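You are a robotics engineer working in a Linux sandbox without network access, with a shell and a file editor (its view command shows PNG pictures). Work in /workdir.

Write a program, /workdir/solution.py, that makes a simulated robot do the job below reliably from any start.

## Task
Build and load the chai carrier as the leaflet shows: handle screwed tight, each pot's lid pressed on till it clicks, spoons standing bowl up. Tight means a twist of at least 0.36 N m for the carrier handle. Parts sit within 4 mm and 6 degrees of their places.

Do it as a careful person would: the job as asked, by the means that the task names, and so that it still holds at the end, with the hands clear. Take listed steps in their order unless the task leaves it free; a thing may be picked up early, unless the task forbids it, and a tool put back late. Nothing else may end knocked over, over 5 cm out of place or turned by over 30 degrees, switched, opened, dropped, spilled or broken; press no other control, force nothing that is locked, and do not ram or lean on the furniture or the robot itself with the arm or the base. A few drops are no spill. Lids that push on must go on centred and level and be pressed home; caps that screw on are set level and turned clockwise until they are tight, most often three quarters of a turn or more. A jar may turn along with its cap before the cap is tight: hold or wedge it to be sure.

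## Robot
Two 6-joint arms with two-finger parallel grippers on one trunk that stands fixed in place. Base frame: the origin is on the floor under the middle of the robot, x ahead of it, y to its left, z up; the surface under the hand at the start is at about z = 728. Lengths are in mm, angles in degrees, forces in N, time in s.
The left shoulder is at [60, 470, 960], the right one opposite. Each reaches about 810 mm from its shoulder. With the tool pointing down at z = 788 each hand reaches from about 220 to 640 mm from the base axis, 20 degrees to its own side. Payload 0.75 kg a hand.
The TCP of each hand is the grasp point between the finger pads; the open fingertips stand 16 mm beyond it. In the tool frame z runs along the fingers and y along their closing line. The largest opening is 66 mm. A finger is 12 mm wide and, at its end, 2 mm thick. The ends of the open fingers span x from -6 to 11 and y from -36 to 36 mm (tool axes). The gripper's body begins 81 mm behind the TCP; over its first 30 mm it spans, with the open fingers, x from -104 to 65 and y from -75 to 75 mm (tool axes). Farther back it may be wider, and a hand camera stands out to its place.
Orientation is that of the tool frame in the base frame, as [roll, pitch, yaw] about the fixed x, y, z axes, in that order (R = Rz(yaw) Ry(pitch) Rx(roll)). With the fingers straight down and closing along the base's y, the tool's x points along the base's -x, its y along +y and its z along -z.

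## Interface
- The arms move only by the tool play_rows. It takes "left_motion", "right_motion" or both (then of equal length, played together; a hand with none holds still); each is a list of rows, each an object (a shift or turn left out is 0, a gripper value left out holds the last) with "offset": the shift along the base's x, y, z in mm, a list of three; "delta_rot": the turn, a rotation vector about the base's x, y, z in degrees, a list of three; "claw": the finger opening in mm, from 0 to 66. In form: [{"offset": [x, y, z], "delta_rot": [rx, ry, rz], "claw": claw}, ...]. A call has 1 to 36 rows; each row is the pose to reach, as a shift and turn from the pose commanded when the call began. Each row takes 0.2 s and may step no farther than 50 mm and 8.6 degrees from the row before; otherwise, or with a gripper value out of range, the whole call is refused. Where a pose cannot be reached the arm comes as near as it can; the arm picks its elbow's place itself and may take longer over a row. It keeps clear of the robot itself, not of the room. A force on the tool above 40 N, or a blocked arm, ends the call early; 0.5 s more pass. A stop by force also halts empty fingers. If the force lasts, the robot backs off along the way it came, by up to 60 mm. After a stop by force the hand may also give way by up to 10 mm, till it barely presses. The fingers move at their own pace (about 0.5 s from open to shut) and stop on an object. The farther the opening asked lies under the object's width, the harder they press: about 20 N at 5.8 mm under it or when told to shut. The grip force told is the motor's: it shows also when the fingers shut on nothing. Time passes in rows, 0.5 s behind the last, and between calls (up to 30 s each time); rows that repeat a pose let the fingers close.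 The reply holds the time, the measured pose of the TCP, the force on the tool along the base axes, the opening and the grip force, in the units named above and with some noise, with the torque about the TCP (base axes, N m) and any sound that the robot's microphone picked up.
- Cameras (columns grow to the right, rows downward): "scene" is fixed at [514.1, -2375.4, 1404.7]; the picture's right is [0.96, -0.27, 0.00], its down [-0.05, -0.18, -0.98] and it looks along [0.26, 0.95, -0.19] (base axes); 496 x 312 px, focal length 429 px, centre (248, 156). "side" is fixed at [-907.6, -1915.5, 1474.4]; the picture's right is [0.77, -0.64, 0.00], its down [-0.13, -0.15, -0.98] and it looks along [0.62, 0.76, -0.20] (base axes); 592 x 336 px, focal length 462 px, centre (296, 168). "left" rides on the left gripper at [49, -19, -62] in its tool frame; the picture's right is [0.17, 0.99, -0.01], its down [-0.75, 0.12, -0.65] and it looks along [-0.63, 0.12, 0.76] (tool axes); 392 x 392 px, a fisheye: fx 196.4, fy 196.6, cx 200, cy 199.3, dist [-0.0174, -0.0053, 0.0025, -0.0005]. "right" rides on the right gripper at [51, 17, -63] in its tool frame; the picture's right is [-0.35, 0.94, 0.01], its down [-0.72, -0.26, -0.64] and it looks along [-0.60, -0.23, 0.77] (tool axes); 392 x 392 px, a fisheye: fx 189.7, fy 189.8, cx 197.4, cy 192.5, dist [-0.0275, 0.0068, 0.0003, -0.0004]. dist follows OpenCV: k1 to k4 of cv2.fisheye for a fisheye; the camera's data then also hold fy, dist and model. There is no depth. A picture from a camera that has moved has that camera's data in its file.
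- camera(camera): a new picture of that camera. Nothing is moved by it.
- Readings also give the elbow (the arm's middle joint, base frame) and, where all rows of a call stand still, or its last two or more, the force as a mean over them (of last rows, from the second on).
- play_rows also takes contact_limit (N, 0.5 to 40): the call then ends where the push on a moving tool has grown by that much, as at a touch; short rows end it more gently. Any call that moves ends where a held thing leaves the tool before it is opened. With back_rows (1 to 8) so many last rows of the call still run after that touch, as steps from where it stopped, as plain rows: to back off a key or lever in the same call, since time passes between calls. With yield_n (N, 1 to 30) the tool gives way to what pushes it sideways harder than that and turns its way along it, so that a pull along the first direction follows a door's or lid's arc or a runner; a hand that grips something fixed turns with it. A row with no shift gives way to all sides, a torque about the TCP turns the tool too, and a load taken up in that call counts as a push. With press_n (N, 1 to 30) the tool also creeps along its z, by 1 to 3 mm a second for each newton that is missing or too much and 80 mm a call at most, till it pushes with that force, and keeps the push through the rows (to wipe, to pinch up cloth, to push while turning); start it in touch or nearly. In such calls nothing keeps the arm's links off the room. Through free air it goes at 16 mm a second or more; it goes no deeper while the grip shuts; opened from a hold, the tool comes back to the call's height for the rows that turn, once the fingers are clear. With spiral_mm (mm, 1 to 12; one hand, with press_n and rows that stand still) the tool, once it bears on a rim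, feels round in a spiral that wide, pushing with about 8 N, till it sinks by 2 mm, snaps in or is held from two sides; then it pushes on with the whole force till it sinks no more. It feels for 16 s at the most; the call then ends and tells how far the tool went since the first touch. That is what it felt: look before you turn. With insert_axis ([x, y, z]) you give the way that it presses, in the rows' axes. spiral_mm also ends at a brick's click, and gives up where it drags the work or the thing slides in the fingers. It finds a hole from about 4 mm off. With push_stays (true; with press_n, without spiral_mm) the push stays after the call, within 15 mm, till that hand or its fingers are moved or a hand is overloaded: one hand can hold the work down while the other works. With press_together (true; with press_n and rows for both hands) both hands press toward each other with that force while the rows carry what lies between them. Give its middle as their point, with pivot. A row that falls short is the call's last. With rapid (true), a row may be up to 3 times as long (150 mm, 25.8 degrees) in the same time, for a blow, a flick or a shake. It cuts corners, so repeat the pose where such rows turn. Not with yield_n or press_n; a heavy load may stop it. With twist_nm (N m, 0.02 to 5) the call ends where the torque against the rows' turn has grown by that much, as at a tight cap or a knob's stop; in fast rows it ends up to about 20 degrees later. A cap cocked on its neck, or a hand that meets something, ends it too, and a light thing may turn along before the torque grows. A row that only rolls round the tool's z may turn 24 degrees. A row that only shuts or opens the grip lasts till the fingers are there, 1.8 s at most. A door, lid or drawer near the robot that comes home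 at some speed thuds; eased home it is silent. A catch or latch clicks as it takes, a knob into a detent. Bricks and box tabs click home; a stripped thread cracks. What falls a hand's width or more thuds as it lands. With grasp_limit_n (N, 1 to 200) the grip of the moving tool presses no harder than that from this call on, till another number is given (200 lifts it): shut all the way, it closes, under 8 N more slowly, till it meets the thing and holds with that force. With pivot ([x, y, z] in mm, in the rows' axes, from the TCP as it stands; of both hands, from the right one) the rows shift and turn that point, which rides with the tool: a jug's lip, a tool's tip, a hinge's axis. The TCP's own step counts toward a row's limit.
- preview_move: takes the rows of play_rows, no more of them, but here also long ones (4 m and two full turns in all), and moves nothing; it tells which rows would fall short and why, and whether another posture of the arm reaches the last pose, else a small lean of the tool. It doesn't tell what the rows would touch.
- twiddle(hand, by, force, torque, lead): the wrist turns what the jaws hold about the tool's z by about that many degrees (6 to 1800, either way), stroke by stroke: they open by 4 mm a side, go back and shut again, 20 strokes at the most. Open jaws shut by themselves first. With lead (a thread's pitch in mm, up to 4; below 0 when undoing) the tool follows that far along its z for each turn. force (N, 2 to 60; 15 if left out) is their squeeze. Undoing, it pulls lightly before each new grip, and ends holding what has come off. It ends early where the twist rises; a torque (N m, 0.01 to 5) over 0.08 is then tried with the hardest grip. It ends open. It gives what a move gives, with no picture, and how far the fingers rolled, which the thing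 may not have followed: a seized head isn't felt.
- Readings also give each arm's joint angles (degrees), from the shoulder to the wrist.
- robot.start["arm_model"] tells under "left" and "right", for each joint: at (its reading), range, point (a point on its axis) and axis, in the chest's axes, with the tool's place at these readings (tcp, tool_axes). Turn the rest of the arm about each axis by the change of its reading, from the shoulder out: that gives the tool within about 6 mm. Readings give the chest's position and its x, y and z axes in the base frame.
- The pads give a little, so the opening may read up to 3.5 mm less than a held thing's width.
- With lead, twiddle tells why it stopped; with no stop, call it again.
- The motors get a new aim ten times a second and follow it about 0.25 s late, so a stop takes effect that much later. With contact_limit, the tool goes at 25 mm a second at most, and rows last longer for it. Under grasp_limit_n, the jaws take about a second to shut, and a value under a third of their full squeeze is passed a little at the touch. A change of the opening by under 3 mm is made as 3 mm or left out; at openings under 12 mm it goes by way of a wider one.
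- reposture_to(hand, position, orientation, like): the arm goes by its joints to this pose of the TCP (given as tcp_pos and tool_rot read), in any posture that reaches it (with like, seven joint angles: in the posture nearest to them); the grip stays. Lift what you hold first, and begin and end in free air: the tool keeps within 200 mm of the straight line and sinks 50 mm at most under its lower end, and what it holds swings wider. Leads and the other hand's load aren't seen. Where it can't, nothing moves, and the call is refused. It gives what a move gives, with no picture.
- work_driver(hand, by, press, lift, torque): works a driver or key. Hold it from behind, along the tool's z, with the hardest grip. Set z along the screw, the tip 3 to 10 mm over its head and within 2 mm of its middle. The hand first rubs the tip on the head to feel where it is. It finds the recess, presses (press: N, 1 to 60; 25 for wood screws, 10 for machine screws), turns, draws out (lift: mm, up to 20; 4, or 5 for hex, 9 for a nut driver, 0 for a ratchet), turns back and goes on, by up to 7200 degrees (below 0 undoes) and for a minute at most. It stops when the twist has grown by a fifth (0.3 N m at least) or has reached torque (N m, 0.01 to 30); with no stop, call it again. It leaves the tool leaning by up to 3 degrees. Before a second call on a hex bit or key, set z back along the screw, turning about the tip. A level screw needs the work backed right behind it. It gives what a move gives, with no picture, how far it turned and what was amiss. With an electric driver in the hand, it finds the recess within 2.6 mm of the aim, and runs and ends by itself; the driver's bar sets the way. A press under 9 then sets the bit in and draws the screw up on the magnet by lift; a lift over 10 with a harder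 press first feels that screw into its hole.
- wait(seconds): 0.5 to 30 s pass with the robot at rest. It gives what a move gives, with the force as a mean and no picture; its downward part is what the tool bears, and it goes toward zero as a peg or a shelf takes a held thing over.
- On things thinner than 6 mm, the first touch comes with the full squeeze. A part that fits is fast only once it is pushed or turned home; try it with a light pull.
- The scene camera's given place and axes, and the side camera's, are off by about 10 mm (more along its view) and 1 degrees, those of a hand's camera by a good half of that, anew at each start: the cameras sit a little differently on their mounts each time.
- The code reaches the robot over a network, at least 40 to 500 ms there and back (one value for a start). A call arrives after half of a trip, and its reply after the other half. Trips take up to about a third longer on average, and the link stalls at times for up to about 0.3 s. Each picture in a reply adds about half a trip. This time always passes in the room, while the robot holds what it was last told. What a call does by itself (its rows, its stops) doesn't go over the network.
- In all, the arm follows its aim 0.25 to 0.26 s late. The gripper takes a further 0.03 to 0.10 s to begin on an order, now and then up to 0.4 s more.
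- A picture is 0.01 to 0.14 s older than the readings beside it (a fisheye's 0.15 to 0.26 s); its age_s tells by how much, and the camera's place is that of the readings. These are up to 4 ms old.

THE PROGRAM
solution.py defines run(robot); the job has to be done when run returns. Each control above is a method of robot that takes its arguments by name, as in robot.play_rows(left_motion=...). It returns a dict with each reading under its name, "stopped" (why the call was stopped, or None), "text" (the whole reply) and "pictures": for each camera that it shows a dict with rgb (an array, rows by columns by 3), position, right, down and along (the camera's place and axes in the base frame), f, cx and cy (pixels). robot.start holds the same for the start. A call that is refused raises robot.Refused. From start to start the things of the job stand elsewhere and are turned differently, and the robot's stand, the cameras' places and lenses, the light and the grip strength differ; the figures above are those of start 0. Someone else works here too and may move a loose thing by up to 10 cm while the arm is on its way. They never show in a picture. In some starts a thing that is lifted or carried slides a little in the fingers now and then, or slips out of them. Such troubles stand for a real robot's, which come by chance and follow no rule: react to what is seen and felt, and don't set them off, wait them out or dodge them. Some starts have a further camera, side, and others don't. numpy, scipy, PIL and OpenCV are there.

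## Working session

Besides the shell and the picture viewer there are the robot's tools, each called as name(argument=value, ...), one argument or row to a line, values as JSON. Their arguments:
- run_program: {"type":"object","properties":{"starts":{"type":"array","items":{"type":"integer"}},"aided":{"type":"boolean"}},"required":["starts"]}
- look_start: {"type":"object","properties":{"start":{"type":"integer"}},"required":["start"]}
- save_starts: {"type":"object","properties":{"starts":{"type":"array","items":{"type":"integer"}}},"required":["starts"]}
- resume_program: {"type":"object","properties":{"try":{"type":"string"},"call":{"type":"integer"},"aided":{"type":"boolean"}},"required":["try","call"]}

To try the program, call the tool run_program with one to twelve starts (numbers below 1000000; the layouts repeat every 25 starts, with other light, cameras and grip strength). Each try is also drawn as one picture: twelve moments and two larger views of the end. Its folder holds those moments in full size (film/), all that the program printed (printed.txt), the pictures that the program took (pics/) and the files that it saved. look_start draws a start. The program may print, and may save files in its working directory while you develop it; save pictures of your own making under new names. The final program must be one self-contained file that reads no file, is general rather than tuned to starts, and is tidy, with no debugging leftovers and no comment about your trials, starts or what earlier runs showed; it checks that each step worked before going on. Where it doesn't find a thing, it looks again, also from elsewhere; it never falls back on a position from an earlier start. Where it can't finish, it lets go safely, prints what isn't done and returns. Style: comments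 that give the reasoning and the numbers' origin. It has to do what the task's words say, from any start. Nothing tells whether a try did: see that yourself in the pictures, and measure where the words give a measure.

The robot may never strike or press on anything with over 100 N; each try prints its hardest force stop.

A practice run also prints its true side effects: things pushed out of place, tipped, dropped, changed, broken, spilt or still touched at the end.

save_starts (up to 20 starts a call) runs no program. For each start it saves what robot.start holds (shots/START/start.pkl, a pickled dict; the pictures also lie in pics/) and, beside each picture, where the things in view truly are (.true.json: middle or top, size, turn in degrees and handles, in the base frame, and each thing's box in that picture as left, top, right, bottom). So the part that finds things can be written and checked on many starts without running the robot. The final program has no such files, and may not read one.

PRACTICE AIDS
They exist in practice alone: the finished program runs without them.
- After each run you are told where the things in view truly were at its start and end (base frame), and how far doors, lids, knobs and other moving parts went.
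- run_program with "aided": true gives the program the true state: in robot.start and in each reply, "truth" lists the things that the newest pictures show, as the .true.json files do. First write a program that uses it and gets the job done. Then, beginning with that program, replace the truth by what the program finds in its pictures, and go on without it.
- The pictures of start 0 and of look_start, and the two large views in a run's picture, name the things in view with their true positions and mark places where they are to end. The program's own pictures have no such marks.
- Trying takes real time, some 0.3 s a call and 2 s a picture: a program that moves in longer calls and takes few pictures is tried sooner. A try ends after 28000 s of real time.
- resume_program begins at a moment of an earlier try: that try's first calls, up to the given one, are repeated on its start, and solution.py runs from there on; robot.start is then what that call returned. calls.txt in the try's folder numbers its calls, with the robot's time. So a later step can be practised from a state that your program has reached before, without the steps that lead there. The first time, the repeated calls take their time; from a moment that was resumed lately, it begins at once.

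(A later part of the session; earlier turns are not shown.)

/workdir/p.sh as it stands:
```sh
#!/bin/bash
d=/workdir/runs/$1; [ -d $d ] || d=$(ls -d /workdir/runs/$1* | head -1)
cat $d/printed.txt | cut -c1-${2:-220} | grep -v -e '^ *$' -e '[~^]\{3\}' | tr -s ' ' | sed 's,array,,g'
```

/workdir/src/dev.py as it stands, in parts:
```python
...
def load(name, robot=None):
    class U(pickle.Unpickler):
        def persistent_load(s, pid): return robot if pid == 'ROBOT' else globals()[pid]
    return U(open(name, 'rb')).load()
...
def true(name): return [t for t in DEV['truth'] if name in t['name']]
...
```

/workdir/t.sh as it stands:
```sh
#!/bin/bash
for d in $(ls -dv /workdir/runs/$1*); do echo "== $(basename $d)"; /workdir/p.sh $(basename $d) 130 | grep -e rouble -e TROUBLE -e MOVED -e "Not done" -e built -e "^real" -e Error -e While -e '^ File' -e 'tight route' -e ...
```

run_program(
  starts=[130023,140049,150075,160101,170127,180153,190179,200205,210231,220257,230283,240315],
)

```text
start 130023: the program ran to its end; ended at 1583 s after 923 calls; force stops 0; side effects: none; picture: runs/089_start130023/film.png
truly, at the start (base frame, mm): carrier base middle [564.0, -111.0, 754.0], turned -87.0 degrees; spacer sleeve middle [448.0, -389.0, 743.0], turned -103.0 degrees; ring plate middle [383.0, -107.0, 744.0], turned 89.0 degrees; cutting glass middle [377.0, 104.0, 769.0], turned 78.0 degrees; cutting glass middle [321.0, 161.0, 769.0], turned -96.0 degrees; cutting glass middle [590.0, 107.0, 769.0], turned -9.0 degrees; cutting glass middle [461.0, 231.0, 769.0], turned 89.0 degrees; cutting glass middle [612.0, -325.0, 769.0], turned 0.0 degrees; cutting glass middle [428.0, -514.0, 769.0], turned -65.0 degrees; white sugar pot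 middle [606.0, 183.0, 761.0], turned 63.0 degrees; green fennel pot middle [473.0, 92.0, 761.0], turned 87.0 degrees; stirring spoon middle [354.0, -387.0, 792.0], turned -7.0 degrees; stirring spoon middle [357.0, -433.0, 792.0], turned 166.0 degrees; carrier handle middle [288.0, -349.0, 734.0], turned 144.0 degrees; white pot lid middle [715.0, -415.0, 740.0], turned 117.0 degrees; green pot lid middle [530.0, -448.0, 740.0], turned -40.0 degrees
truly, at the end (base frame, mm): carrier base middle [562.0, -111.0, 754.0], turned -89.0 degrees; spacer sleeve middle [561.0, -110.0, 748.0], turned 169.0 degrees; ring plate middle [563.0, -111.0, 767.0], turned -89.0 degrees; cutting glass middle [522.0, -62.0, 774.0], turned -11.0 degrees; cutting glass middle [600.0, 18.0, 774.0], turned -115.0 degrees; cutting glass middle [601.0, -60.0, 774.0], turned -41.0 degrees; cutting glass middle [519.0, 17.0, 774.0], turned 159.0 degrees; cutting glass middle [523.0, -160.0, 774.0], turned -49.0 degrees; cutting glass middle [602.0, -160.0, 774.0], turned -155.0 degrees; white sugar pot middle [604.0, -239.0, 766.0], turned -8.0 degrees; green fennel pot middle [522.0, -240.0, 766.0], turned 164.0 degrees; stirring spoon middle [508.0, -109.0, 791.0], turned -31.0 degrees; stirring spoon middle [619.0, -109.0, 791.0], turned 87.0 degrees; carrier handle middle [562.0, -111.0, 839.0], turned 42.0 degrees; white pot lid middle [604.0, -239.0, 806.0], turned -134.0 degrees; green pot lid middle [522.0, -240.0, 806.0], turned -3.0 degrees

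start 140049: the program ran to its end; ended at 1537 s after 905 calls; force stops 0; side effects: none; picture: runs/089_start140049/film.png
truly, at the start (base frame, mm): carrier base middle [574.0, -22.0, 755.0], turned -92.0 degrees; spacer sleeve middle [368.0, -437.0, 744.0], turned -60.0 degrees; ring plate middle [375.0, -39.0, 745.0], turned 92.0 degrees; cutting glass middle [437.0, 274.0, 770.0], turned 31.0 degrees; cutting glass middle [320.0, 275.0, 770.0], turned -136.0 degrees; cutting glass middle [500.0, 235.0, 770.0], turned -31.0 degrees; cutting glass middle [735.0, -321.0, 770.0], turned -69.0 degrees; cutting glass middle [583.0, 204.0, 770.0], turned 15.0 degrees; cutting glass middle [583.0, 300.0, 770.0], turned -116.0 degrees; white sugar pot middle [550.0, -283.0, 762.0], turned 134.0 degrees; green fennel pot middle [362.0, 179.0, 762.0], turned 73.0 degrees; stirring spoon middle [355.0, -311.0, 793.0], turned -53.0 degrees; stirring spoon middle [365.0, -356.0, 793.0], turned -152.0 degrees; carrier handle middle [427.0, -274.0, 742.0], turned 80.0 degrees; white pot lid middle [539.0, -360.0, 741.0], turned 7.0 degrees; green pot lid middle [646.0, -364.0, 741.0], turned -20.0 degrees
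truly, at the end (base frame, mm): carrier base middle [567.0, -28.0, 755.0], turned -99.0 degrees; ring plate middle [566.0, -29.0, 768.0], turned 81.0 degrees; cutting glass middle [624.0, 93.0, 775.0], turned -8.0 degrees; cutting glass middle [613.0, 14.0, 775.0], turned 24.0 degrees; cutting glass middle [533.0, 26.0, 775.0], turned -180.0 degrees; cutting glass middle [596.0, -84.0, 775.0], turned 32.0 degrees; cutting glass middle [517.0, -73.0, 775.0], turned -4.0 degrees; cutting glass middle [545.0, 102.0, 775.0], turned -147.0 degrees; white sugar pot middle [584.0, -163.0, 767.0], turned 155.0 degrees; green fennel pot middle [505.0, -151.0, 767.0], turned 153.0 degrees; stirring spoon middle [623.0, -37.0, 792.0], turned 72.0 degrees; stirring spoon middle [509.0, -19.0, 792.0], turned -162.0 degrees; carrier handle middle [567.0, -28.0, 840.0], turned 180.0 degrees; white pot lid middle [584.0, -163.0, 807.0], turned 25.0 degrees; green pot lid middle [505.0, -151.0, 807.0], turned 30.0 degrees; spoon block middle [353.0, -301.0, 745.0], turned -77.0 degrees

start 150075: the program ran to its end; ended at 1850 s after 933 calls; force stops 0; side effects: none; picture: runs/089_start150075/film.png
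truly, at the start (base frame, mm): carrier base middle [554.0, 19.0, 752.0], turned -101.0 degrees; spacer sleeve middle [410.0, -347.0, 740.0], turned -123.0 degrees; ring plate middle [339.0, 1.0, 741.0], turned 92.0 degrees; cutting glass middle [497.0, -400.0, 766.0], turned -138.0 degrees; cutting glass middle [292.0, 387.0, 766.0], turned -138.0 degrees; cutting glass middle [403.0, 269.0, 766.0], turned 19.0 degrees; cutting glass middle [507.0, 334.0, 766.0], turned -68.0 degrees; cutting glass middle [764.0, 327.0, 766.0], turned -46.0 degrees; cutting glass middle [758.0, -216.0, 766.0], turned 13.0 degrees; white sugar pot middle [330.0, 253.0, 758.0], turned 76.0 degrees; green fennel pot middle [559.0, 260.0, 758.0], turned -41.0 degrees; stirring spoon middle [315.0, -263.0, 790.0], turned 116.0 degrees; stirring spoon middle [301.0, -306.0, 790.0], turned 159.0 degrees; carrier handle middle [530.0, -258.0, 735.0], turned 180.0 degrees; white pot lid middle [653.0, -245.0, 737.0], turned -159.0 degrees; green pot lid middle [425.0, -264.0, 737.0], turned -17.0 degrees
truly, at the end (base frame, mm): carrier base middle [543.0, 3.0, 752.0], turned -102.0 degrees; spacer sleeve middle [543.0, 3.0, 745.0], turned 5.0 degrees; ring plate middle [543.0, 4.0, 764.0], turned -101.0 degrees; cutting glass middle [570.0, -55.0, 771.0], turned 51.0 degrees; cutting glass middle [512.0, 61.0, 771.0], turned 31.0 degrees; cutting glass middle [493.0, -38.0, 771.0], turned -12.0 degrees; cutting glass middle [593.0, 43.0, 771.0], turned 111.0 degrees; cutting glass middle [606.0, 122.0, 771.0], turned -158.0 degrees; cutting glass middle [528.0, 137.0, 771.0], turned 73.0 degrees; white sugar pot middle [556.0, -130.0, 763.0], turned -175.0 degrees; green fennel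 pot middle [477.0, -113.0, 763.0], turned -141.0 degrees; stirring spoon middle [604.0, -5.0, 788.0], turned -108.0 degrees; stirring spoon middle [488.0, 12.0, 789.0], turned 161.0 degrees; carrier handle middle [543.0, 3.0, 836.0], turned -171.0 degrees; white pot lid middle [556.0, -130.0, 803.0], turned -81.0 degrees; green pot lid middle [477.0, -113.0, 803.0], turned 2.0 degrees

start 160101: the program ran to its end; ended at 1501 s after 913 calls; force stops 0; side effects: none; picture: runs/089_start160101/film.png
truly, at the start (base frame, mm): carrier base middle [566.0, -40.0, 757.0], turned -84.0 degrees; spacer sleeve middle [516.0, -291.0, 746.0], turned -34.0 degrees; ring plate middle [379.0, -43.0, 747.0], turned 92.0 degrees; cutting glass middle [344.0, 206.0, 772.0], turned -131.0 degrees; cutting glass middle [715.0, -369.0, 772.0], turned -26.0 degrees; cutting glass middle [532.0, 194.0, 772.0], turned 2.0 degrees; cutting glass middle [480.0, 296.0, 772.0], turned -136.0 degrees; cutting glass middle [419.0, -254.0, 772.0], turned -137.0 degrees; cutting glass middle [610.0, 317.0, 772.0], turned 9.0 degrees; white sugar pot middle [645.0, 257.0, 764.0], turned -180.0 degrees; green fennel pot middle [300.0, 313.0, 764.0], turned -36.0 degrees; stirring spoon middle [345.0, -321.0, 795.0], turned -37.0 degrees; stirring spoon middle [352.0, -362.0, 795.0], turned -47.0 degrees; carrier handle middle [347.0, -403.0, 741.0], turned 73.0 degrees; white pot lid middle [477.0, -378.0, 743.0], turned -88.0 degrees; green pot lid middle [654.0, -319.0, 743.0], turned 172.0 degrees
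truly, at the end (base frame, mm): carrier base middle [559.0, -41.0, 757.0], turned -83.0 degrees; spacer sleeve middle [560.0, -41.0, 751.0], turned -169.0 degrees; ring plate middle [560.0, -40.0, 770.0], turned 98.0 degrees; cutting glass middle [512.0, 3.0, 777.0], turned 76.0 degrees; cutting glass middle [606.0, -86.0, 777.0], turned 111.0 degrees; cutting glass middle [592.0, 14.0, 777.0], turned -121.0 degrees; cutting glass middle [581.0, 93.0, 777.0], turned -167.0 degrees; cutting glass middle [528.0, -94.0, 777.0], turned 77.0 degrees; cutting glass middle [503.0, 81.0, 777.0], turned -4.0 degrees; white sugar pot middle [617.0, -161.0, 769.0], turned -156.0 degrees; green fennel pot middle [536.0, -174.0, 769.0], turned 15.0 degrees; stirring spoon middle [504.0, -45.0, 794.0], turned -16.0 degrees; stirring spoon middle [620.0, -30.0, 794.0], turned -49.0 degrees; carrier handle middle [559.0, -41.0, 842.0], turned -142.0 degrees; white pot lid middle [617.0, -161.0, 809.0], turned -56.0 degrees; green pot lid middle [536.0, -174.0, 809.0], turned -157.0 degrees

start 170127: the program ran to its end; ended at 1480 s after 881 calls; force stops 0; side effects: none; picture: runs/089_start170127/film.png
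truly, at the start (base frame, mm): carrier base middle [549.0, 136.0, 756.0], turned -90.0 degrees; spacer sleeve middle [612.0, -114.0, 745.0], turned -115.0 degrees; ring plate middle [348.0, 142.0, 746.0], turned -78.0 degrees; cutting glass middle [308.0, 375.0, 771.0], turned 20.0 degrees; cutting glass middle [348.0, 493.0, 771.0], turned -142.0 degrees; cutting glass middle [675.0, -96.0, 771.0], turned -90.0 degrees; cutting glass middle [229.0, 349.0, 771.0], turned -158.0 degrees; cutting glass middle [514.0, 423.0, 771.0], turned 129.0 degrees; cutting glass middle [240.0, 428.0, 771.0], turned 36.0 degrees; white sugar pot middle [411.0, 353.0, 763.0], turned 117.0 degrees; green fennel pot middle [509.0, -143.0, 763.0], turned 114.0 degrees; stirring spoon middle [392.0, -137.0, 794.0], turned -83.0 degrees; stirring spoon middle [397.0, -180.0, 794.0], turned -92.0 degrees; carrier handle middle [352.0, -120.0, 743.0], turned -57.0 degrees; white pot lid middle [524.0, -228.0, 742.0], turned 162.0 degrees; green pot lid middle [660.0, -180.0, 742.0], turned -169.0 degrees
truly, at the end (base frame, mm): carrier base middle [539.0, 134.0, 756.0], turned -85.0 degrees; ring plate middle [539.0, 135.0, 769.0], turned 95.0 degrees; cutting glass middle [503.0, 81.0, 776.0], turned -96.0 degrees; cutting glass middle [487.0, 259.0, 776.0], turned 93.0 degrees; cutting glass middle [584.0, 90.0, 776.0], turned -36.0 degrees; cutting glass middle [574.0, 189.0, 776.0], turned -63.0 degrees; cutting glass middle [494.0, 179.0, 776.0], turned -97.0 degrees; cutting glass middle [568.0, 266.0, 776.0], turned -11.0 degrees; white sugar pot middle [589.0, 11.0, 768.0], turned 140.0 degrees; green fennel pot middle [508.0, 5.0, 768.0], turned 148.0 degrees; stirring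 spoon middle [599.0, 138.0, 793.0], turned -90.0 degrees; stirring spoon middle [483.0, 130.0, 793.0], turned -125.0 degrees; carrier handle middle [539.0, 134.0, 841.0], turned 175.0 degrees; white pot lid middle [589.0, 11.0, 808.0], turned -131.0 degrees; green pot lid middle [508.0, 5.0, 808.0], turned 156.0 degrees; blue tiffin tin middle [474.0, -322.0, 752.0], turned 15.0 degrees

start 180153: the program ran to its end; ended at 1514 s after 904 calls; force stops 0; side effects: none; picture: runs/089_start180153/film.png
truly, at the start (base frame, mm): carrier base middle [553.0, 61.0, 750.0], turned -95.0 degrees; spacer sleeve middle [363.0, -213.0, 739.0], turned 31.0 degrees; ring plate middle [371.0, 29.0, 740.0], turned 88.0 degrees; cutting glass middle [533.0, -258.0, 765.0], turned 163.0 degrees; cutting glass middle [350.0, 363.0, 765.0], turned 156.0 degrees; cutting glass middle [490.0, 310.0, 765.0], turned 127.0 degrees; cutting glass middle [326.0, 268.0, 765.0], turned 10.0 degrees; cutting glass middle [694.0, 359.0, 765.0], turned 107.0 degrees; cutting glass middle [571.0, 382.0, 765.0], turned 102.0 degrees; white sugar pot middle [420.0, 380.0, 757.0], turned 6.0 degrees; green fennel pot middle [425.0, -199.0, 757.0], turned 153.0 degrees; stirring spoon middle [297.0, -239.0, 788.0], turned 24.0 degrees; stirring spoon middle [314.0, -282.0, 788.0], turned -60.0 degrees; carrier handle middle [276.0, -210.0, 799.0], turned -129.0 degrees; white pot lid middle [646.0, -297.0, 736.0], turned -79.0 degrees; green pot lid middle [410.0, -313.0, 736.0], turned -75.0 degrees
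truly, at the end (base frame, mm): carrier base middle [540.0, 55.0, 750.0], turned -90.0 degrees; spacer sleeve middle [540.0, 55.0, 744.0], turned 171.0 degrees; ring plate middle [539.0, 54.0, 763.0], turned 89.0 degrees; cutting glass middle [577.0, 4.0, 770.0], turned 142.0 degrees; cutting glass middle [499.0, 106.0, 770.0], turned -34.0 degrees; cutting glass middle [579.0, 104.0, 770.0], turned -42.0 degrees; cutting glass middle [499.0, 5.0, 770.0], turned -10.0 degrees; cutting glass middle [499.0, 182.0, 770.0], turned -24.0 degrees; cutting glass middle [579.0, 183.0, 770.0], turned 52.0 degrees; white sugar pot middle [577.0, -75.0, 762.0], turned 134.0 degrees; green fennel pot middle [497.0, -74.0, 762.0], turned 143.0 degrees; stirring spoon middle [484.0, 55.0, 787.0], turned -44.0 degrees; stirring spoon middle [596.0, 56.0, 787.0], turned -70.0 degrees; carrier handle middle [540.0, 55.0, 835.0], turned -140.0 degrees; white pot lid middle [577.0, -75.0, 802.0], turned -64.0 degrees; green pot lid middle [497.0, -74.0, 802.0], turned -56.0 degrees

start 190179: the program ran to its end; ended at 1970 s after 949 calls; force stops 0; side effects: none; picture: runs/089_start190179/film.png
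truly, at the start (base frame, mm): carrier base middle [549.0, 4.0, 747.0], turned -84.0 degrees; spacer sleeve middle [379.0, -414.0, 736.0], turned 108.0 degrees; ring plate middle [374.0, -25.0, 736.0], turned 94.0 degrees; cutting glass middle [310.0, 218.0, 761.0], turned 112.0 degrees; cutting glass middle [306.0, 310.0, 761.0], turned 30.0 degrees; cutting glass middle [427.0, 202.0, 761.0], turned -88.0 degrees; cutting glass middle [590.0, -419.0, 761.0], turned 87.0 degrees; cutting glass middle [517.0, 236.0, 761.0], turned -32.0 degrees; cutting glass middle [553.0, -243.0, 761.0], turned -115.0 degrees; white sugar pot middle [613.0, 281.0, 754.0], turned 114.0 degrees; green fennel pot middle [444.0, 312.0, 754.0], turned 149.0 degrees; stirring spoon middle [355.0, -292.0, 785.0], turned -81.0 degrees; stirring spoon middle [367.0, -337.0, 785.0], turned -166.0 degrees; carrier handle middle [484.0, -330.0, 731.0], turned 3.0 degrees; white pot lid middle [758.0, -325.0, 732.0], turned -3.0 degrees; green pot lid middle [582.0, -311.0, 732.0], turned 127.0 degrees
truly, at the end (base frame, mm): carrier base middle [538.0, 2.0, 747.0], turned -82.0 degrees; spacer sleeve middle [539.0, 2.0, 741.0], turned -43.0 degrees; ring plate middle [538.0, 2.0, 759.0], turned 98.0 degrees; cutting glass middle [490.0, 44.0, 766.0], turned -29.0 degrees; cutting glass middle [480.0, 122.0, 766.0], turned -61.0 degrees; cutting glass middle [569.0, 55.0, 766.0], turned 10.0 degrees; cutting glass middle [584.0, -41.0, 766.0], turned -115.0 degrees; cutting glass middle [558.0, 134.0, 766.0], turned -53.0 degrees; cutting glass middle [504.0, -52.0, 766.0], turned -176.0 degrees; white sugar pot middle [594.0, -119.0, 759.0], turned 161.0 degrees; green fennel pot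 middle [515.0, -130.0, 759.0], turned 95.0 degrees; stirring spoon middle [597.0, 8.0, 784.0], turned 120.0 degrees; stirring spoon middle [482.0, -5.0, 784.0], turned 135.0 degrees; carrier handle middle [538.0, 2.0, 831.0], turned -142.0 degrees; white pot lid middle [594.0, -119.0, 798.0], turned 113.0 degrees; green pot lid middle [515.0, -130.0, 798.0], turned 164.0 degrees

start 200205: the program ran to its end; ended at 1677 s after 892 calls; force stops 0; side effects: none; picture: runs/089_start200205/film.png
truly, at the start (base frame, mm): carrier base middle [562.0, -30.0, 753.0], turned -91.0 degrees; spacer sleeve middle [351.0, -373.0, 742.0], turned -162.0 degrees; ring plate middle [388.0, 1.0, 742.0], turned 87.0 degrees; cutting glass middle [364.0, 251.0, 768.0], turned 30.0 degrees; cutting glass middle [347.0, 321.0, 768.0], turned 129.0 degrees; cutting glass middle [514.0, 223.0, 768.0], turned 77.0 degrees; cutting glass middle [590.0, 327.0, 768.0], turned 93.0 degrees; cutting glass middle [663.0, 202.0, 768.0], turned 100.0 degrees; cutting glass middle [692.0, 293.0, 768.0], turned 152.0 degrees; white sugar pot middle [597.0, -357.0, 760.0], turned -89.0 degrees; green fennel pot middle [563.0, -275.0, 760.0], turned 31.0 degrees; stirring spoon middle [354.0, -277.0, 791.0], turned -79.0 degrees; stirring spoon middle [363.0, -320.0, 791.0], turned -158.0 degrees; carrier handle middle [296.0, -219.0, 737.0], turned -56.0 degrees; white pot lid middle [437.0, -236.0, 738.0], turned 85.0 degrees; green pot lid middle [464.0, -390.0, 738.0], turned 142.0 degrees
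truly, at the end (base frame, mm): carrier base middle [559.0, -15.0, 753.0], turned -90.0 degrees; spacer sleeve middle [558.0, -15.0, 747.0], turned 146.0 degrees; ring plate middle [558.0, -14.0, 765.0], turned 91.0 degrees; cutting glass middle [597.0, 36.0, 773.0], turned 151.0 degrees; cutting glass middle [518.0, 35.0, 773.0], turned -11.0 degrees; cutting glass middle [519.0, -64.0, 773.0], turned 47.0 degrees; cutting glass middle [595.0, 115.0, 773.0], turned 42.0 degrees; cutting glass middle [597.0, -64.0, 773.0], turned -103.0 degrees; cutting glass middle [515.0, 113.0, 773.0], turned 23.0 degrees; white sugar pot middle [599.0, -142.0, 765.0], turned -10.0 degrees; green fennel pot middle [518.0, -142.0, 765.0], turned 115.0 degrees; stirring spoon middle [503.0, -13.0, 790.0], turned -158.0 degrees; carrier handle middle [559.0, -15.0, 837.0], turned 106.0 degrees; white pot lid middle [599.0, -142.0, 804.0], turned 144.0 degrees; green pot lid middle [518.0, -142.0, 804.0], turned 173.0 degrees; blue tiffin tin middle [402.0, -477.0, 749.0], turned -23.0 degrees

start 210231: the program ran to its end; ended at 1702 s after 897 calls; force stops 0; side effects: none; picture: runs/089_start210231/film.png
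truly, at the start (base frame, mm): carrier base middle [534.0, 23.0, 758.0], turned -91.0 degrees; spacer sleeve middle [570.0, -303.0, 747.0], turned 20.0 degrees; ring plate middle [352.0, -33.0, 747.0], turned 92.0 degrees; cutting glass middle [355.0, 219.0, 772.0], turned 100.0 degrees; cutting glass middle [300.0, 337.0, 772.0], turned 108.0 degrees; cutting glass middle [574.0, -244.0, 772.0], turned 4.0 degrees; cutting glass middle [665.0, -202.0, 772.0], turned -12.0 degrees; cutting glass middle [560.0, 243.0, 772.0], turned -129.0 degrees; cutting glass middle [708.0, 330.0, 772.0], turned 93.0 degrees; white sugar pot middle [383.0, 303.0, 765.0], turned 140.0 degrees; green fennel pot middle [471.0, 231.0, 765.0], turned 98.0 degrees; stirring spoon middle [336.0, -296.0, 796.0], turned -107.0 degrees; stirring spoon middle [342.0, -339.0, 796.0], turned -63.0 degrees; carrier handle middle [458.0, -346.0, 742.0], turned 11.0 degrees; white pot lid middle [747.0, -351.0, 743.0], turned -95.0 degrees; green pot lid middle [389.0, -396.0, 743.0], turned -39.0 degrees
truly, at the end (base frame, mm): carrier base middle [513.0, 8.0, 758.0], turned -94.0 degrees; ring plate middle [514.0, 9.0, 770.0], turned 86.0 degrees; cutting glass middle [556.0, 55.0, 777.0], turned -54.0 degrees; cutting glass middle [562.0, 136.0, 777.0], turned 75.0 degrees; cutting glass middle [551.0, -44.0, 777.0], turned 31.0 degrees; cutting glass middle [471.0, -39.0, 777.0], turned 25.0 degrees; cutting glass middle [477.0, 61.0, 777.0], turned 158.0 degrees; cutting glass middle [481.0, 140.0, 777.0], turned -20.0 degrees; white sugar pot middle [545.0, -121.0, 770.0], turned -140.0 degrees; green fennel pot middle [465.0, -116.0, 770.0], turned -125.0 degrees; stirring spoon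 middle [458.0, 11.0, 795.0], turned 156.0 degrees; stirring spoon middle [574.0, 3.0, 795.0], turned -57.0 degrees; carrier handle middle [513.0, 8.0, 842.0], turned 15.0 degrees; white pot lid middle [545.0, -121.0, 809.0], turned 16.0 degrees; green pot lid middle [465.0, -116.0, 809.0], turned -32.0 degrees; spoon block middle [334.0, -289.0, 748.0], turned -83.0 degrees

start 220257: the program ran to its end; ended at 1807 s after 973 calls; force stops 0; side effects: none; picture: runs/089_start220257/film.png
truly, at the start (base frame, mm): carrier base middle [487.0, -118.0, 756.0], turned 81.0 degrees; spacer sleeve middle [605.0, -403.0, 745.0], turned 57.0 degrees; ring plate middle [312.0, -82.0, 745.0], turned -98.0 degrees; cutting glass middle [351.0, 141.0, 771.0], turned 4.0 degrees; cutting glass middle [378.0, -375.0, 771.0], turned 82.0 degrees; cutting glass middle [499.0, -448.0, 771.0], turned 84.0 degrees; cutting glass middle [413.0, 241.0, 771.0], turned -100.0 degrees; cutting glass middle [543.0, 149.0, 771.0], turned 52.0 degrees; cutting glass middle [681.0, 184.0, 771.0], turned 146.0 degrees; white sugar pot middle [473.0, 122.0, 763.0], turned -45.0 degrees; green fennel pot middle [343.0, 247.0, 763.0], turned -45.0 degrees; stirring spoon middle [239.0, -358.0, 794.0], turned -112.0 degrees; stirring spoon middle [222.0, -399.0, 794.0], turned -112.0 degrees; carrier handle middle [272.0, -380.0, 743.0], turned -13.0 degrees; white pot lid middle [210.0, -500.0, 741.0], turned 10.0 degrees; green pot lid middle [467.0, -326.0, 741.0], turned -156.0 degrees
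truly, at the end (base frame, mm): carrier base middle [466.0, -120.0, 756.0], turned 75.0 degrees; spacer sleeve middle [466.0, -120.0, 750.0], turned 12.0 degrees; ring plate middle [465.0, -120.0, 768.0], turned 75.0 degrees; cutting glass middle [516.0, -81.0, 776.0], turned -171.0 degrees; cutting glass middle [413.0, -158.0, 776.0], turned -133.0 degrees; cutting glass middle [491.0, -180.0, 776.0], turned -11.0 degrees; cutting glass middle [536.0, -6.0, 776.0], turned -135.0 degrees; cutting glass middle [438.0, -62.0, 776.0], turned 8.0 degrees; cutting glass middle [459.0, 14.0, 776.0], turned 12.0 degrees; white sugar pot middle [470.0, -255.0, 768.0], turned -30.0 degrees; green fennel pot middle [392.0, -235.0, 768.0], turned -30.0 degrees; stirring spoon middle [406.0, -104.0, 793.0], turned 143.0 degrees; stirring spoon middle [522.0, -134.0, 793.0], turned 105.0 degrees; carrier handle middle [466.0, -120.0, 840.0], turned -134.0 degrees; white pot lid middle [470.0, -255.0, 807.0], turned -44.0 degrees; green pot lid middle [392.0, -235.0, 807.0], turned -140.0 degrees

start 230283: the program ran to its end; ended at 1473 s after 854 calls; force stops 0; side effects: none; picture: runs/089_start230283/film.png
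truly, at the start (base frame, mm): carrier base middle [542.0, -37.0, 762.0], turned -89.0 degrees; spacer sleeve middle [473.0, -444.0, 751.0], turned 101.0 degrees; ring plate middle [361.0, -62.0, 752.0], turned 95.0 degrees; cutting glass middle [313.0, 165.0, 777.0], turned -13.0 degrees; cutting glass middle [267.0, 259.0, 777.0], turned -5.0 degrees; cutting glass middle [554.0, -288.0, 777.0], turned 44.0 degrees; cutting glass middle [463.0, 277.0, 777.0], turned 158.0 degrees; cutting glass middle [501.0, 184.0, 777.0], turned -85.0 degrees; cutting glass middle [643.0, 249.0, 777.0], turned 49.0 degrees; white sugar pot middle [692.0, -409.0, 769.0], turned 62.0 degrees; green fennel pot middle [379.0, 191.0, 769.0], turned 130.0 degrees; stirring spoon middle [375.0, -401.0, 800.0], turned -73.0 degrees; stirring spoon middle [388.0, -443.0, 800.0], turned -73.0 degrees; carrier handle middle [453.0, -337.0, 747.0], turned -39.0 degrees; white pot lid middle [593.0, -368.0, 748.0], turned 10.0 degrees; green pot lid middle [710.0, -317.0, 748.0], turned -84.0 degrees
truly, at the end (base frame, mm): carrier base middle [536.0, -48.0, 762.0], turned -94.0 degrees; ring plate middle [536.0, -49.0, 774.0], turned -94.0 degrees; cutting glass middle [492.0, -96.0, 782.0], turned -77.0 degrees; cutting glass middle [498.0, 4.0, 782.0], turned -140.0 degrees; cutting glass middle [571.0, -101.0, 782.0], turned -141.0 degrees; cutting glass middle [583.0, 76.0, 782.0], turned 113.0 degrees; cutting glass middle [578.0, 0.0, 782.0], turned 121.0 degrees; cutting glass middle [504.0, 81.0, 782.0], turned 16.0 degrees; white sugar pot middle [566.0, -178.0, 774.0], turned 137.0 degrees; green fennel pot middle [487.0, -174.0, 774.0], turned 175.0 degrees; stirring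 spoon middle [480.0, -43.0, 799.0], turned 17.0 degrees; stirring spoon middle [591.0, -50.0, 799.0], turned 10.0 degrees; carrier handle middle [536.0, -48.0, 847.0], turned 107.0 degrees; white pot lid middle [566.0, -178.0, 814.0], turned 25.0 degrees; green pot lid middle [487.0, -174.0, 814.0], turned -149.0 degrees; spoon block middle [373.0, -393.0, 752.0], turned -72.0 degrees

start 240315: the program ran to its end; ended at 1736 s after 940 calls; force stops 0; side effects: none; picture: runs/089_start240315/film.png
truly, at the start (base frame, mm): carrier base middle [566.0, -26.0, 759.0], turned -81.0 degrees; spacer sleeve middle [318.0, -329.0, 748.0], turned -174.0 degrees; ring plate middle [393.0, -46.0, 748.0], turned -81.0 degrees; cutting glass middle [550.0, -244.0, 774.0], turned -111.0 degrees; cutting glass middle [341.0, 325.0, 774.0], turned 64.0 degrees; cutting glass middle [456.0, 175.0, 774.0], turned -10.0 degrees; cutting glass middle [467.0, 296.0, 774.0], turned 129.0 degrees; cutting glass middle [526.0, 239.0, 774.0], turned -13.0 degrees; cutting glass middle [650.0, -239.0, 774.0], turned 42.0 degrees; white sugar pot middle [335.0, 175.0, 766.0], turned 19.0 degrees; green fennel pot middle [664.0, 340.0, 766.0], turned -117.0 degrees; stirring spoon middle [398.0, -319.0, 797.0], turned -108.0 degrees; stirring spoon middle [409.0, -362.0, 797.0], turned -97.0 degrees; carrier handle middle [481.0, -391.0, 743.0], turned 134.0 degrees; white pot lid middle [642.0, -351.0, 744.0], turned -150.0 degrees; green pot lid middle [739.0, -298.0, 744.0], turned 26.0 degrees
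truly, at the end (base frame, mm): carrier base middle [558.0, -34.0, 759.0], turned -89.0 degrees; spacer sleeve middle [558.0, -34.0, 753.0], turned -49.0 degrees; ring plate middle [558.0, -33.0, 771.0], turned -89.0 degrees; cutting glass middle [597.0, -81.0, 779.0], turned 19.0 degrees; cutting glass middle [514.0, 93.0, 779.0], turned -35.0 degrees; cutting glass middle [595.0, 17.0, 779.0], turned -150.0 degrees; cutting glass middle [594.0, 96.0, 779.0], turned 89.0 degrees; cutting glass middle [517.0, 17.0, 779.0], turned 28.0 degrees; cutting glass middle [518.0, -85.0, 779.0], turned 82.0 degrees; white sugar pot middle [597.0, -161.0, 771.0], turned 46.0 degrees; green fennel pot middle [519.0, -161.0, 771.0], turned 150.0 degrees; stirring spoon middle [502.0, -33.0, 796.0], turned -156.0 degrees; stirring spoon middle [618.0, -35.0, 796.0], turned -109.0 degrees; carrier handle middle [558.0, -34.0, 844.0], turned -174.0 degrees; white pot lid middle [597.0, -161.0, 811.0], turned -153.0 degrees; green pot lid middle [519.0, -161.0, 811.0], turned 125.0 degrees
```

```bash
cd /workdir; ./t.sh 089
```

```text
== 089_start130023
Trouble with the near spoon in its hole: the spoon cannot be placed as it is held.
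[781/132] TROUBLE Trouble at insert>hover>best_place
The carrier is built and loaded.
real 2225 MB 396 cpu 215
== 089_start140049
The carrier is built and loaded.
real 2198 MB 732 cpu 188
== 089_start150075
The carrier is built and loaded.
real 2543 MB 395 cpu 225
== 089_start160101
Trouble with the green lid pressed on: the green lid is not where it should be.
[748/119] TROUBLE Trouble at insert>fetch>pick>grasp>look_closely
The carrier is built and loaded.
real 2226 MB 395 cpu 210
== 089_start170127
The carrier is built and loaded.
real 2185 MB 395 cpu 179
== 089_start180153
The carrier is built and loaded.
real 2113 MB 395 cpu 199
== 089_start190179
Trouble with the sleeve on the stud: the sleeve is not where it should be.
[89/39] TROUBLE Trouble at insert>fetch>pick>grasp>look_closely
The carrier is built and loaded.
real 2569 MB 395 cpu 215
== 089_start200205
Trouble with the spoons' lean checked: the spoon's bowl is not seen.
[865/138] TROUBLE Trouble at right_spoons>bowl_offset
The carrier is built and loaded.
real 2355 MB 656 cpu 201
== 089_start210231
The carrier is built and loaded.
real 2380 MB 678 cpu 236
== 089_start220257
Trouble with the white lid pressed on: no hand can get at the white lid.
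[709/115] TROUBLE Trouble at insert>fetch>pick>grasp>get_ready
Trouble with the far spoon in its hole: the fingers closed to 0.0 mm on the spoon.
[777/128] TROUBLE Trouble at insert>fetch>pick>grasp
Trouble with the near spoon in its hole: the spoon is not where it should be.
[850/143] TROUBLE Trouble at insert>fetch>pick>grasp>look_closely
The carrier is built and loaded.
real 2514 MB 706 cpu 234
== 089_start230283
The carrier is built and loaded.
real 2057 MB 619 cpu 189
== 089_start240315
The carrier is built and loaded.
real 2465 MB 395 cpu 218
```

```bash
cd /workdir; for r in runs/089_*; do echo "== $r"; awk '/CHECKPOINT 18/,0' $r/printed.txt | grep "BOWL\|PLAN\|leans\|moved\|pinched" | tr -s ' ' | cut -c1-80; done; grep -h "leans" runs/07[4-9]*/printed.txt runs/08*/printed.txt | sort | uniq -c; grep "CHECKPOINT" runs/089_start140049/printed.txt | awk '{printf "%s:%s ",$3,$NF}'
```

```text
== runs/089_start130023
[897/154] BOWL 3 3 1.31 [4.2 6.7] None
[897/154] PLAN right 3.24 49.0 34.0 111.79
[904/155] pinched 5.5 None
[905/155] moved [ 0.2 0.5 -0.2] None
[914/158] BOWL 3 3 1.34 [-0.1 -0.6] None
[920/161] BOWL 3 3 1.74 [-2.7 4.8] None
== runs/089_start140049
[844/139] BOWL 3 3 1.46 [ 5. -4.5] None
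[844/139] PLAN right 2.72 49.0 34.0 111.79
[851/140] pinched 5.3 None
[854/140] moved [-0.9 0.3 -1.7] None
[863/143] BOWL 3 3 1.36 [0. 0.1] None
[869/146] BOWL 3 3 1.47 [ 5.6 -4.8] None
[869/146] PLAN right 0.89 28.0 24.0 113.12
[875/147] pinched 5.1 None
[877/147] moved [ 0.6 -0.5 0.9] None
[885/150] BOWL 3 3 1.6 [5.7 1.3] None
[885/150] PLAN right 0.9 28.0 24.0 113.12
[891/151] pinched 5.3 None
[894/151] moved [ 1.3 -0. 0.8] None
[902/154] BOWL 3 3 1.58 [-2. -1.3] None
== runs/089_start150075
[903/149] BOWL 3 3 1.2 [-3. -7.] None
[903/149] PLAN right 2.89 49.0 24.0 111.79
[912/150] pinched 5.1 None
[913/150] moved [0.1 0.3 1.9] None
[922/153] BOWL 3 3 1.28 [ 0.3 -2.5] None
[930/156] BOWL 3 3 1.51 [2.1 3.9] None
== runs/089_start160101
[904/146] BOWL 3 3 1.6 [-1.1 3.4] None
[910/149] BOWL 3 3 1.52 [-2.8 3.5] None
== runs/089_start170127
[853/140] BOWL 3 3 1.16 [-5.9 -6.2] None
[853/140] PLAN left 1.75 42.0 34.0 112.36
[862/141] pinched 4.6 None
[864/141] moved [ 0.7 -0.5 -0. ] None
[872/144] BOWL 3 3 1.66 [2.3 0.5] None
[878/147] BOWL 3 3 1.72 [-2. 2.6] None
== runs/089_start180153
[877/160] BOWL 3 3 1.07 [ 1. -2.] None
[883/163] BOWL 3 3 1.36 [ 2.9 -5.7] None
[883/163] PLAN left 0.38 14.0 24.0 113.34
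[890/164] pinched 5.6 None
[893/164] moved [0.6 0.2 0.7] None
[901/167] BOWL 3 3 1.66 [1.3 2.9] None
== runs/089_start190179
[898/150] BOWL 3 3 1.3 [2.2 1.8] None
[906/153] BOWL 3 3 1.47 [5.3 4.5] None
[906/153] PLAN left 0.75 28.0 34.0 113.12
[915/154] pinched 5.2 None
[918/154] moved [0.6 0.9 0.5] None
[927/157] BOWL 3 3 1.5 [ 3.8 -6. ] None
[927/157] PLAN left 0.62 21.0 24.0 113.3
[934/158] pinched 5.2 None
[937/158] moved [ 0.7 0.5 -0.3] None
[946/161] BOWL 3 3 1.42 [-1.6 3.3] None
== runs/089_start200205
[865/138] BOWL 3 3 0.77 [-1.2 -6.3] None
[883/145] BOWL 3 3 0.88 [-2.8 -6.5] None
A spoon leans in its hole, with its bowl 7 mm aside.
[889/148] BOWL 3 3 1.39 [-2.1 3.9] None
== runs/089_start210231
[873/144] BOWL 3 3 1.39 [2.8 2.8] None
[879/147] BOWL 3 3 1.49 [-5.4 3.4] None
[879/147] PLAN left 0.62 21.0 24.0 113.3
[885/148] pinched 5.4 None
[886/148] moved [-0.2 -0.6 -1. ] None
[894/151] BOWL 3 3 1.54 [1.8 4.5] None
== runs/089_start220257
[946/163] BOWL 3 3 1.3 [ 2.5 -5.1] None
[946/163] PLAN right 0.84 21.0 24.0 113.3
[952/164] pinched 5.1 None
[955/164] moved [-1.2 0.6 0.1] None
[964/167] BOWL 3 3 1.18 [-2.4 4. ] None
[970/170] BOWL 3 3 1.33 [-1.9 -4.6] None
== runs/089_start230283
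[845/142] BOWL 3 3 1.02 [-0.1 -5.3] None
[851/145] BOWL 3 3 1.47 [-2.1 3.2] None
== runs/089_start240315
[899/143] BOWL 3 3 1.15 [-4.1 -5. ] None
[899/143] PLAN right 4.04 56.0 34.0 111.11
[905/144] pinched 5.5 None
[906/144] moved [-0.4 0.5 1.1] None
[915/147] BOWL 3 3 1.05 [4.7 1. ] None
[921/150] BOWL 3 3 1.46 [ 5. -6.6] None
[921/150] PLAN right 0.77 28.0 24.0 113.12
[928/151] pinched 5.1 None
[929/151] moved [-0.4 -0.1 -0.7] None
[937/154] BOWL 3 3 1.38 [-3.4 3.1] None
      1 A spoon leans in its hole, with its bowl 6 mm aside.
      3 A spoon leans in its hole, with its bowl 7 mm aside.
      1 A spoon leans in its hole, with its bowl 8 mm aside.
0:395 1:395 2:395 3:395 4:732 5:732 6:732 7:732 8:732 9:732 10:732 11:732 12:732 13:732 14:732 15:732 16:732 17:732 18:732 19:732 
```

```bash
cd /workdir; grep "BOWL" runs/0[67]*/printed.txt | grep -v None | tr -s ' ' | sed 's/runs.//; s/.printed.txt:\[[0-9\/]*\]//; s/array//' | cut -c1-110 | tail -60; ls runs/089_start150075; python3 - <<'E'
import glob,json
f=glob.glob('/workdir/shots/0/pics/*right*.true.json')[0]
print([t for t in (lambda j: j if isinstance(j,list) else j.get('things',j))(json.load(open(f))) if 'spoon' in str(t)][:2])
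E
```

```text
068_start237 BOWL 3 3 1.57 [-2.9 2.1] [(([ -0.1, -58.4]), 5.0, 2)]
068_start238 BOWL 3 3 1.02 [-4.7 -4. ] [(([-3.6, 55.2]), 4.0, 5)]
068_start238 BOWL 3 3 1.04 [-5.5 -6.1] [(([-3.6, 55.2]), 4.0, 4)]
068_start238 BOWL 3 3 1.3 [-5. -6.] [(([-2.7, 55.4]), 4.0, 4)]
068_start238 BOWL 3 3 1.12 [1.8 5.4] [(([-0.4, 59.8]), 5.0, 3)]
068_start238 BOWL 3 3 1.19 [-1. -3.] [(([-0.9, 56.7]), 5.0, 0)]
068_start238 BOWL 3 3 1.56 [-1.9 1. ] [(([ -1.1, -57.1]), 5.0, 0)]
068_start239 BOWL 3 3 1.5 [-3.5 -5.1] [(([-0.2, 56.4]), 5.0, 3)]
068_start239 BOWL 3 3 1.42 [3.3 3. ] [(([ 3.2, 61.4]), 5.0, 4)]
068_start239 BOWL 3 3 1.39 [-3.9 -4.8] [(([ -1.5, -60. ]), 5.0, 4)]
068_start239 BOWL 3 3 1.53 [3. 4.5] [(([ 2.9, -55.4]), 5.0, 3)]
068_start240 BOWL 3 3 1.28 [ 3. -4.4] [(([ 2. , 57.1]), 5.0, 4)]
068_start240 BOWL 3 3 1.47 [3.6 4.3] [(([ 5.3, -54.9]), 4.0, 5)]
068_start240 BOWL 3 3 1.47 [-2.5 -5.3] [(([ 1.8, -59.5]), 4.0, 3)]
068_start240 BOWL 3 3 1.54 [-3.8 3.1] [(([ 1.2, -55.4]), 5.0, 2)]
068_start80 BOWL 3 3 0.97 [ 4.7 -2.1] [(([ 4.4, 55.1]), 4.0, 4)]
068_start80 BOWL 3 3 1.13 [ 4.9 -1. ] [(([ 4.4, 55.1]), 4.0, 4)]
068_start80 BOWL 3 3 1.31 [7.4 0. ] [(([ 5.4, -59.8]), 5.0, 5)]
068_start80 BOWL 3 3 1.23 [ 1.7 -6.3] [(([ 0.4, -60.5]), 4.0, 3)]
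068_start80 BOWL 3 3 1.37 [-0.6 3.3] [(([ -0.3, -55.6]), 5.0, 2)]
074_start234 BOWL 3 3 1.3 [-5.7 -3. ] [(([-3.8, 54.9]), 4.0, 5)]
074_start234 BOWL 3 3 1.48 [2.1 0.3] [(([ 0. , 57.2]), 5.0, 0)]
074_start234 BOWL 3 3 1.46 [2.9 5.2] [(([ 2.8, -55. ]), 4.0, 3)]
074_start234 BOWL 3 3 1.51 [-1.7 -2.3] [(([ -0.7, -60.3]), 5.0, 3)]
074_start235 BOWL 3 3 1.32 [ 1.6 -5.2] [(([ 3.6, 55.5]), 4.0, 4)]
074_start235 BOWL 3 3 1.54 [-5.1 4.8] [(([ -3.6, -55.5]), 4.0, 5)]
074_start235 BOWL 3 3 1.46 [ 2.9 -3.6] [(([ 0.4, -60.4]), 4.0, 3)]
074_start239 BOWL 3 3 1.39 [-1.4 -1.7] [(([ 1.8, 58.6]), 5.0, 0)]
074_start239 BOWL 3 3 1.58 [ 1. -0.1] [(([ 0.9, -57.7]), 5.0, 0)]
074_start241 BOWL 3 3 1.2 [2.6 2.2] [(([ 3.3, 60. ]), 5.0, 4)]
074_start241 BOWL 3 3 1.58 [ 6.2 -4.7] [(([ 3.6, -60.9]), 4.0, 6)]
074_start241 BOWL 3 3 1.55 [-1.3 -5.2] [(([ -0.4, -60.4]), 5.0, 3)]
074_start242 BOWL 3 3 1.0 [-8.7 1.7] [(([-5.1, 59.9]), 4.0, 5)]
074_start242 BOWL 3 3 0.99 [-5.8 4.4] [(([-5.1, 59.9]), 4.0, 5)]
074_start242 BOWL 3 3 0.97 [-7.7 3.5] [(([-5.1, 59.9]), 4.0, 5)]
074_start242 BOWL 3 3 0.99 [-8.2 2.5] [(([-5.1, 59.9]), 4.0, 5)]
074_start242 BOWL 3 3 1.1 [-5.5 5.8] [(([-5.1, 59.9]), 4.0, 5)]
074_start243 BOWL 3 3 1.52 [1.9 3.1] [(([ 1.4, 60.3]), 5.0, 4)]
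074_start243 BOWL 3 3 1.7 [-5. 5.1] [(([ -2.9, -56.1]), 4.0, 5)]
074_start243 BOWL 3 3 1.41 [ 1.7 -4.4] [(([ 0.8, -59.5]), 5.0, 3)]
074_start244 BOWL 3 3 1.32 [-5.3 2.5] [(([-2., 60.]), 4.0, 4)]
074_start244 BOWL 3 3 1.62 [-5.4 2.5] [(([-2., 60.]), 4.0, 4)]
074_start244 BOWL 3 3 1.42 [-5.6 1.7] [(([-2., 60.]), 4.0, 4)]
074_start244 BOWL 3 3 1.41 [0.8 3.3] [(([ 1., 60.]), 4.0, 2)]
074_start244 BOWL 3 3 1.48 [-6.8 3.5] [(([ -5. , -57.1]), 4.0, 5)]
074_start244 BOWL 3 3 1.59 [ 0.9 -5.8] [(([ -0.9, -61. ]), 4.0, 3)]
074_start244 BOWL 3 3 1.4 [-4.9 3.5] [(([ -5. , -56.1]), 4.0, 4)]
074_start244 BOWL 3 3 1.43 [ 0.7 -5. ] [(([ -0.9, -61. ]), 4.0, 3)]
074_start245 BOWL 3 3 1.06 [5.1 3.7] [(([ 0.5, 61.5]), 4.0, 4)]
074_start245 BOWL 3 3 1.09 [-4. -0.4] [(([-3.2, 59. ]), 4.0, 4)]
074_start245 BOWL 3 3 1.34 [-3.3 -4. ] [(([ -1.7, -59.7]), 5.0, 4)]
074_start247 BOWL 3 3 1.18 [-0.1 -4.7] [(([-0.8, 55.2]), 5.0, 4)]
074_start249 BOWL 3 3 1.31 [ 5.1 -3.7] [(([ 4.2, 55.6]), 4.0, 4)]
074_start249 BOWL 3 3 1.47 [ 0.2 -4.5] [(([ 0.2, 55.2]), 4.0, 3)]
074_start249 BOWL 3 3 1.55 [6.6 4.3] [(([ 4.9, -55.8]), 4.0, 5)]
074_start249 BOWL 3 3 1.49 [-1. -3.6] [(([ 0.2, -60.2]), 4.0, 2)]
074_start250 BOWL 3 3 1.21 [-8.3 -3.9] [(([-6. , 56.7]), 3.0, 6)]
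074_start250 BOWL 3 3 1.23 [-6.1 3.9] [(([-3.4, 61. ]), 4.0, 5)]
074_start250 BOWL 3 3 1.2 [-0. -3.9] [(([ 0. , 57.3]), 5.0, 2)]
074_start250 BOWL 3 3 1.54 [3. 3.5] [(([ 2.8, -55. ]), 4.0, 3)]
calls.txt
ck_0.pkl
ck_1.pkl
ck_10.pkl
ck_11.pkl
ck_12.pkl
ck_13.pkl
ck_14.pkl
ck_15.pkl
ck_16.pkl
ck_17.pkl
ck_18.pkl
ck_19.pkl
ck_2.pkl
ck_3.pkl
ck_4.pkl
ck_5.pkl
ck_6.pkl
ck_7.pkl
ck_8.pkl
ck_9.pkl
film
film.png
log.pkl
pics
printed.txt
rec.pkl
solution.py
views.pkl
[{'name': 'stirring spoon', 'centre': [315.0, -263.0, 794.0], 'size': [24.0, 8.0, 120.0], 'yaw': 116.0, 'tilt': 0, 'foot_top_z': [734.0, 854.0], 'box': [157, 5, 181, 30]}, {'name': 'stirring spoon', 'centre': [301.0, -306.0, 794.0], 'size': [24.0, 8.0, 120.0], 'yaw': 159.0, 'tilt': 1, 'foot_top_z': [734.0, 855.0], 'box': [108, 2, 154, 38]}]
```

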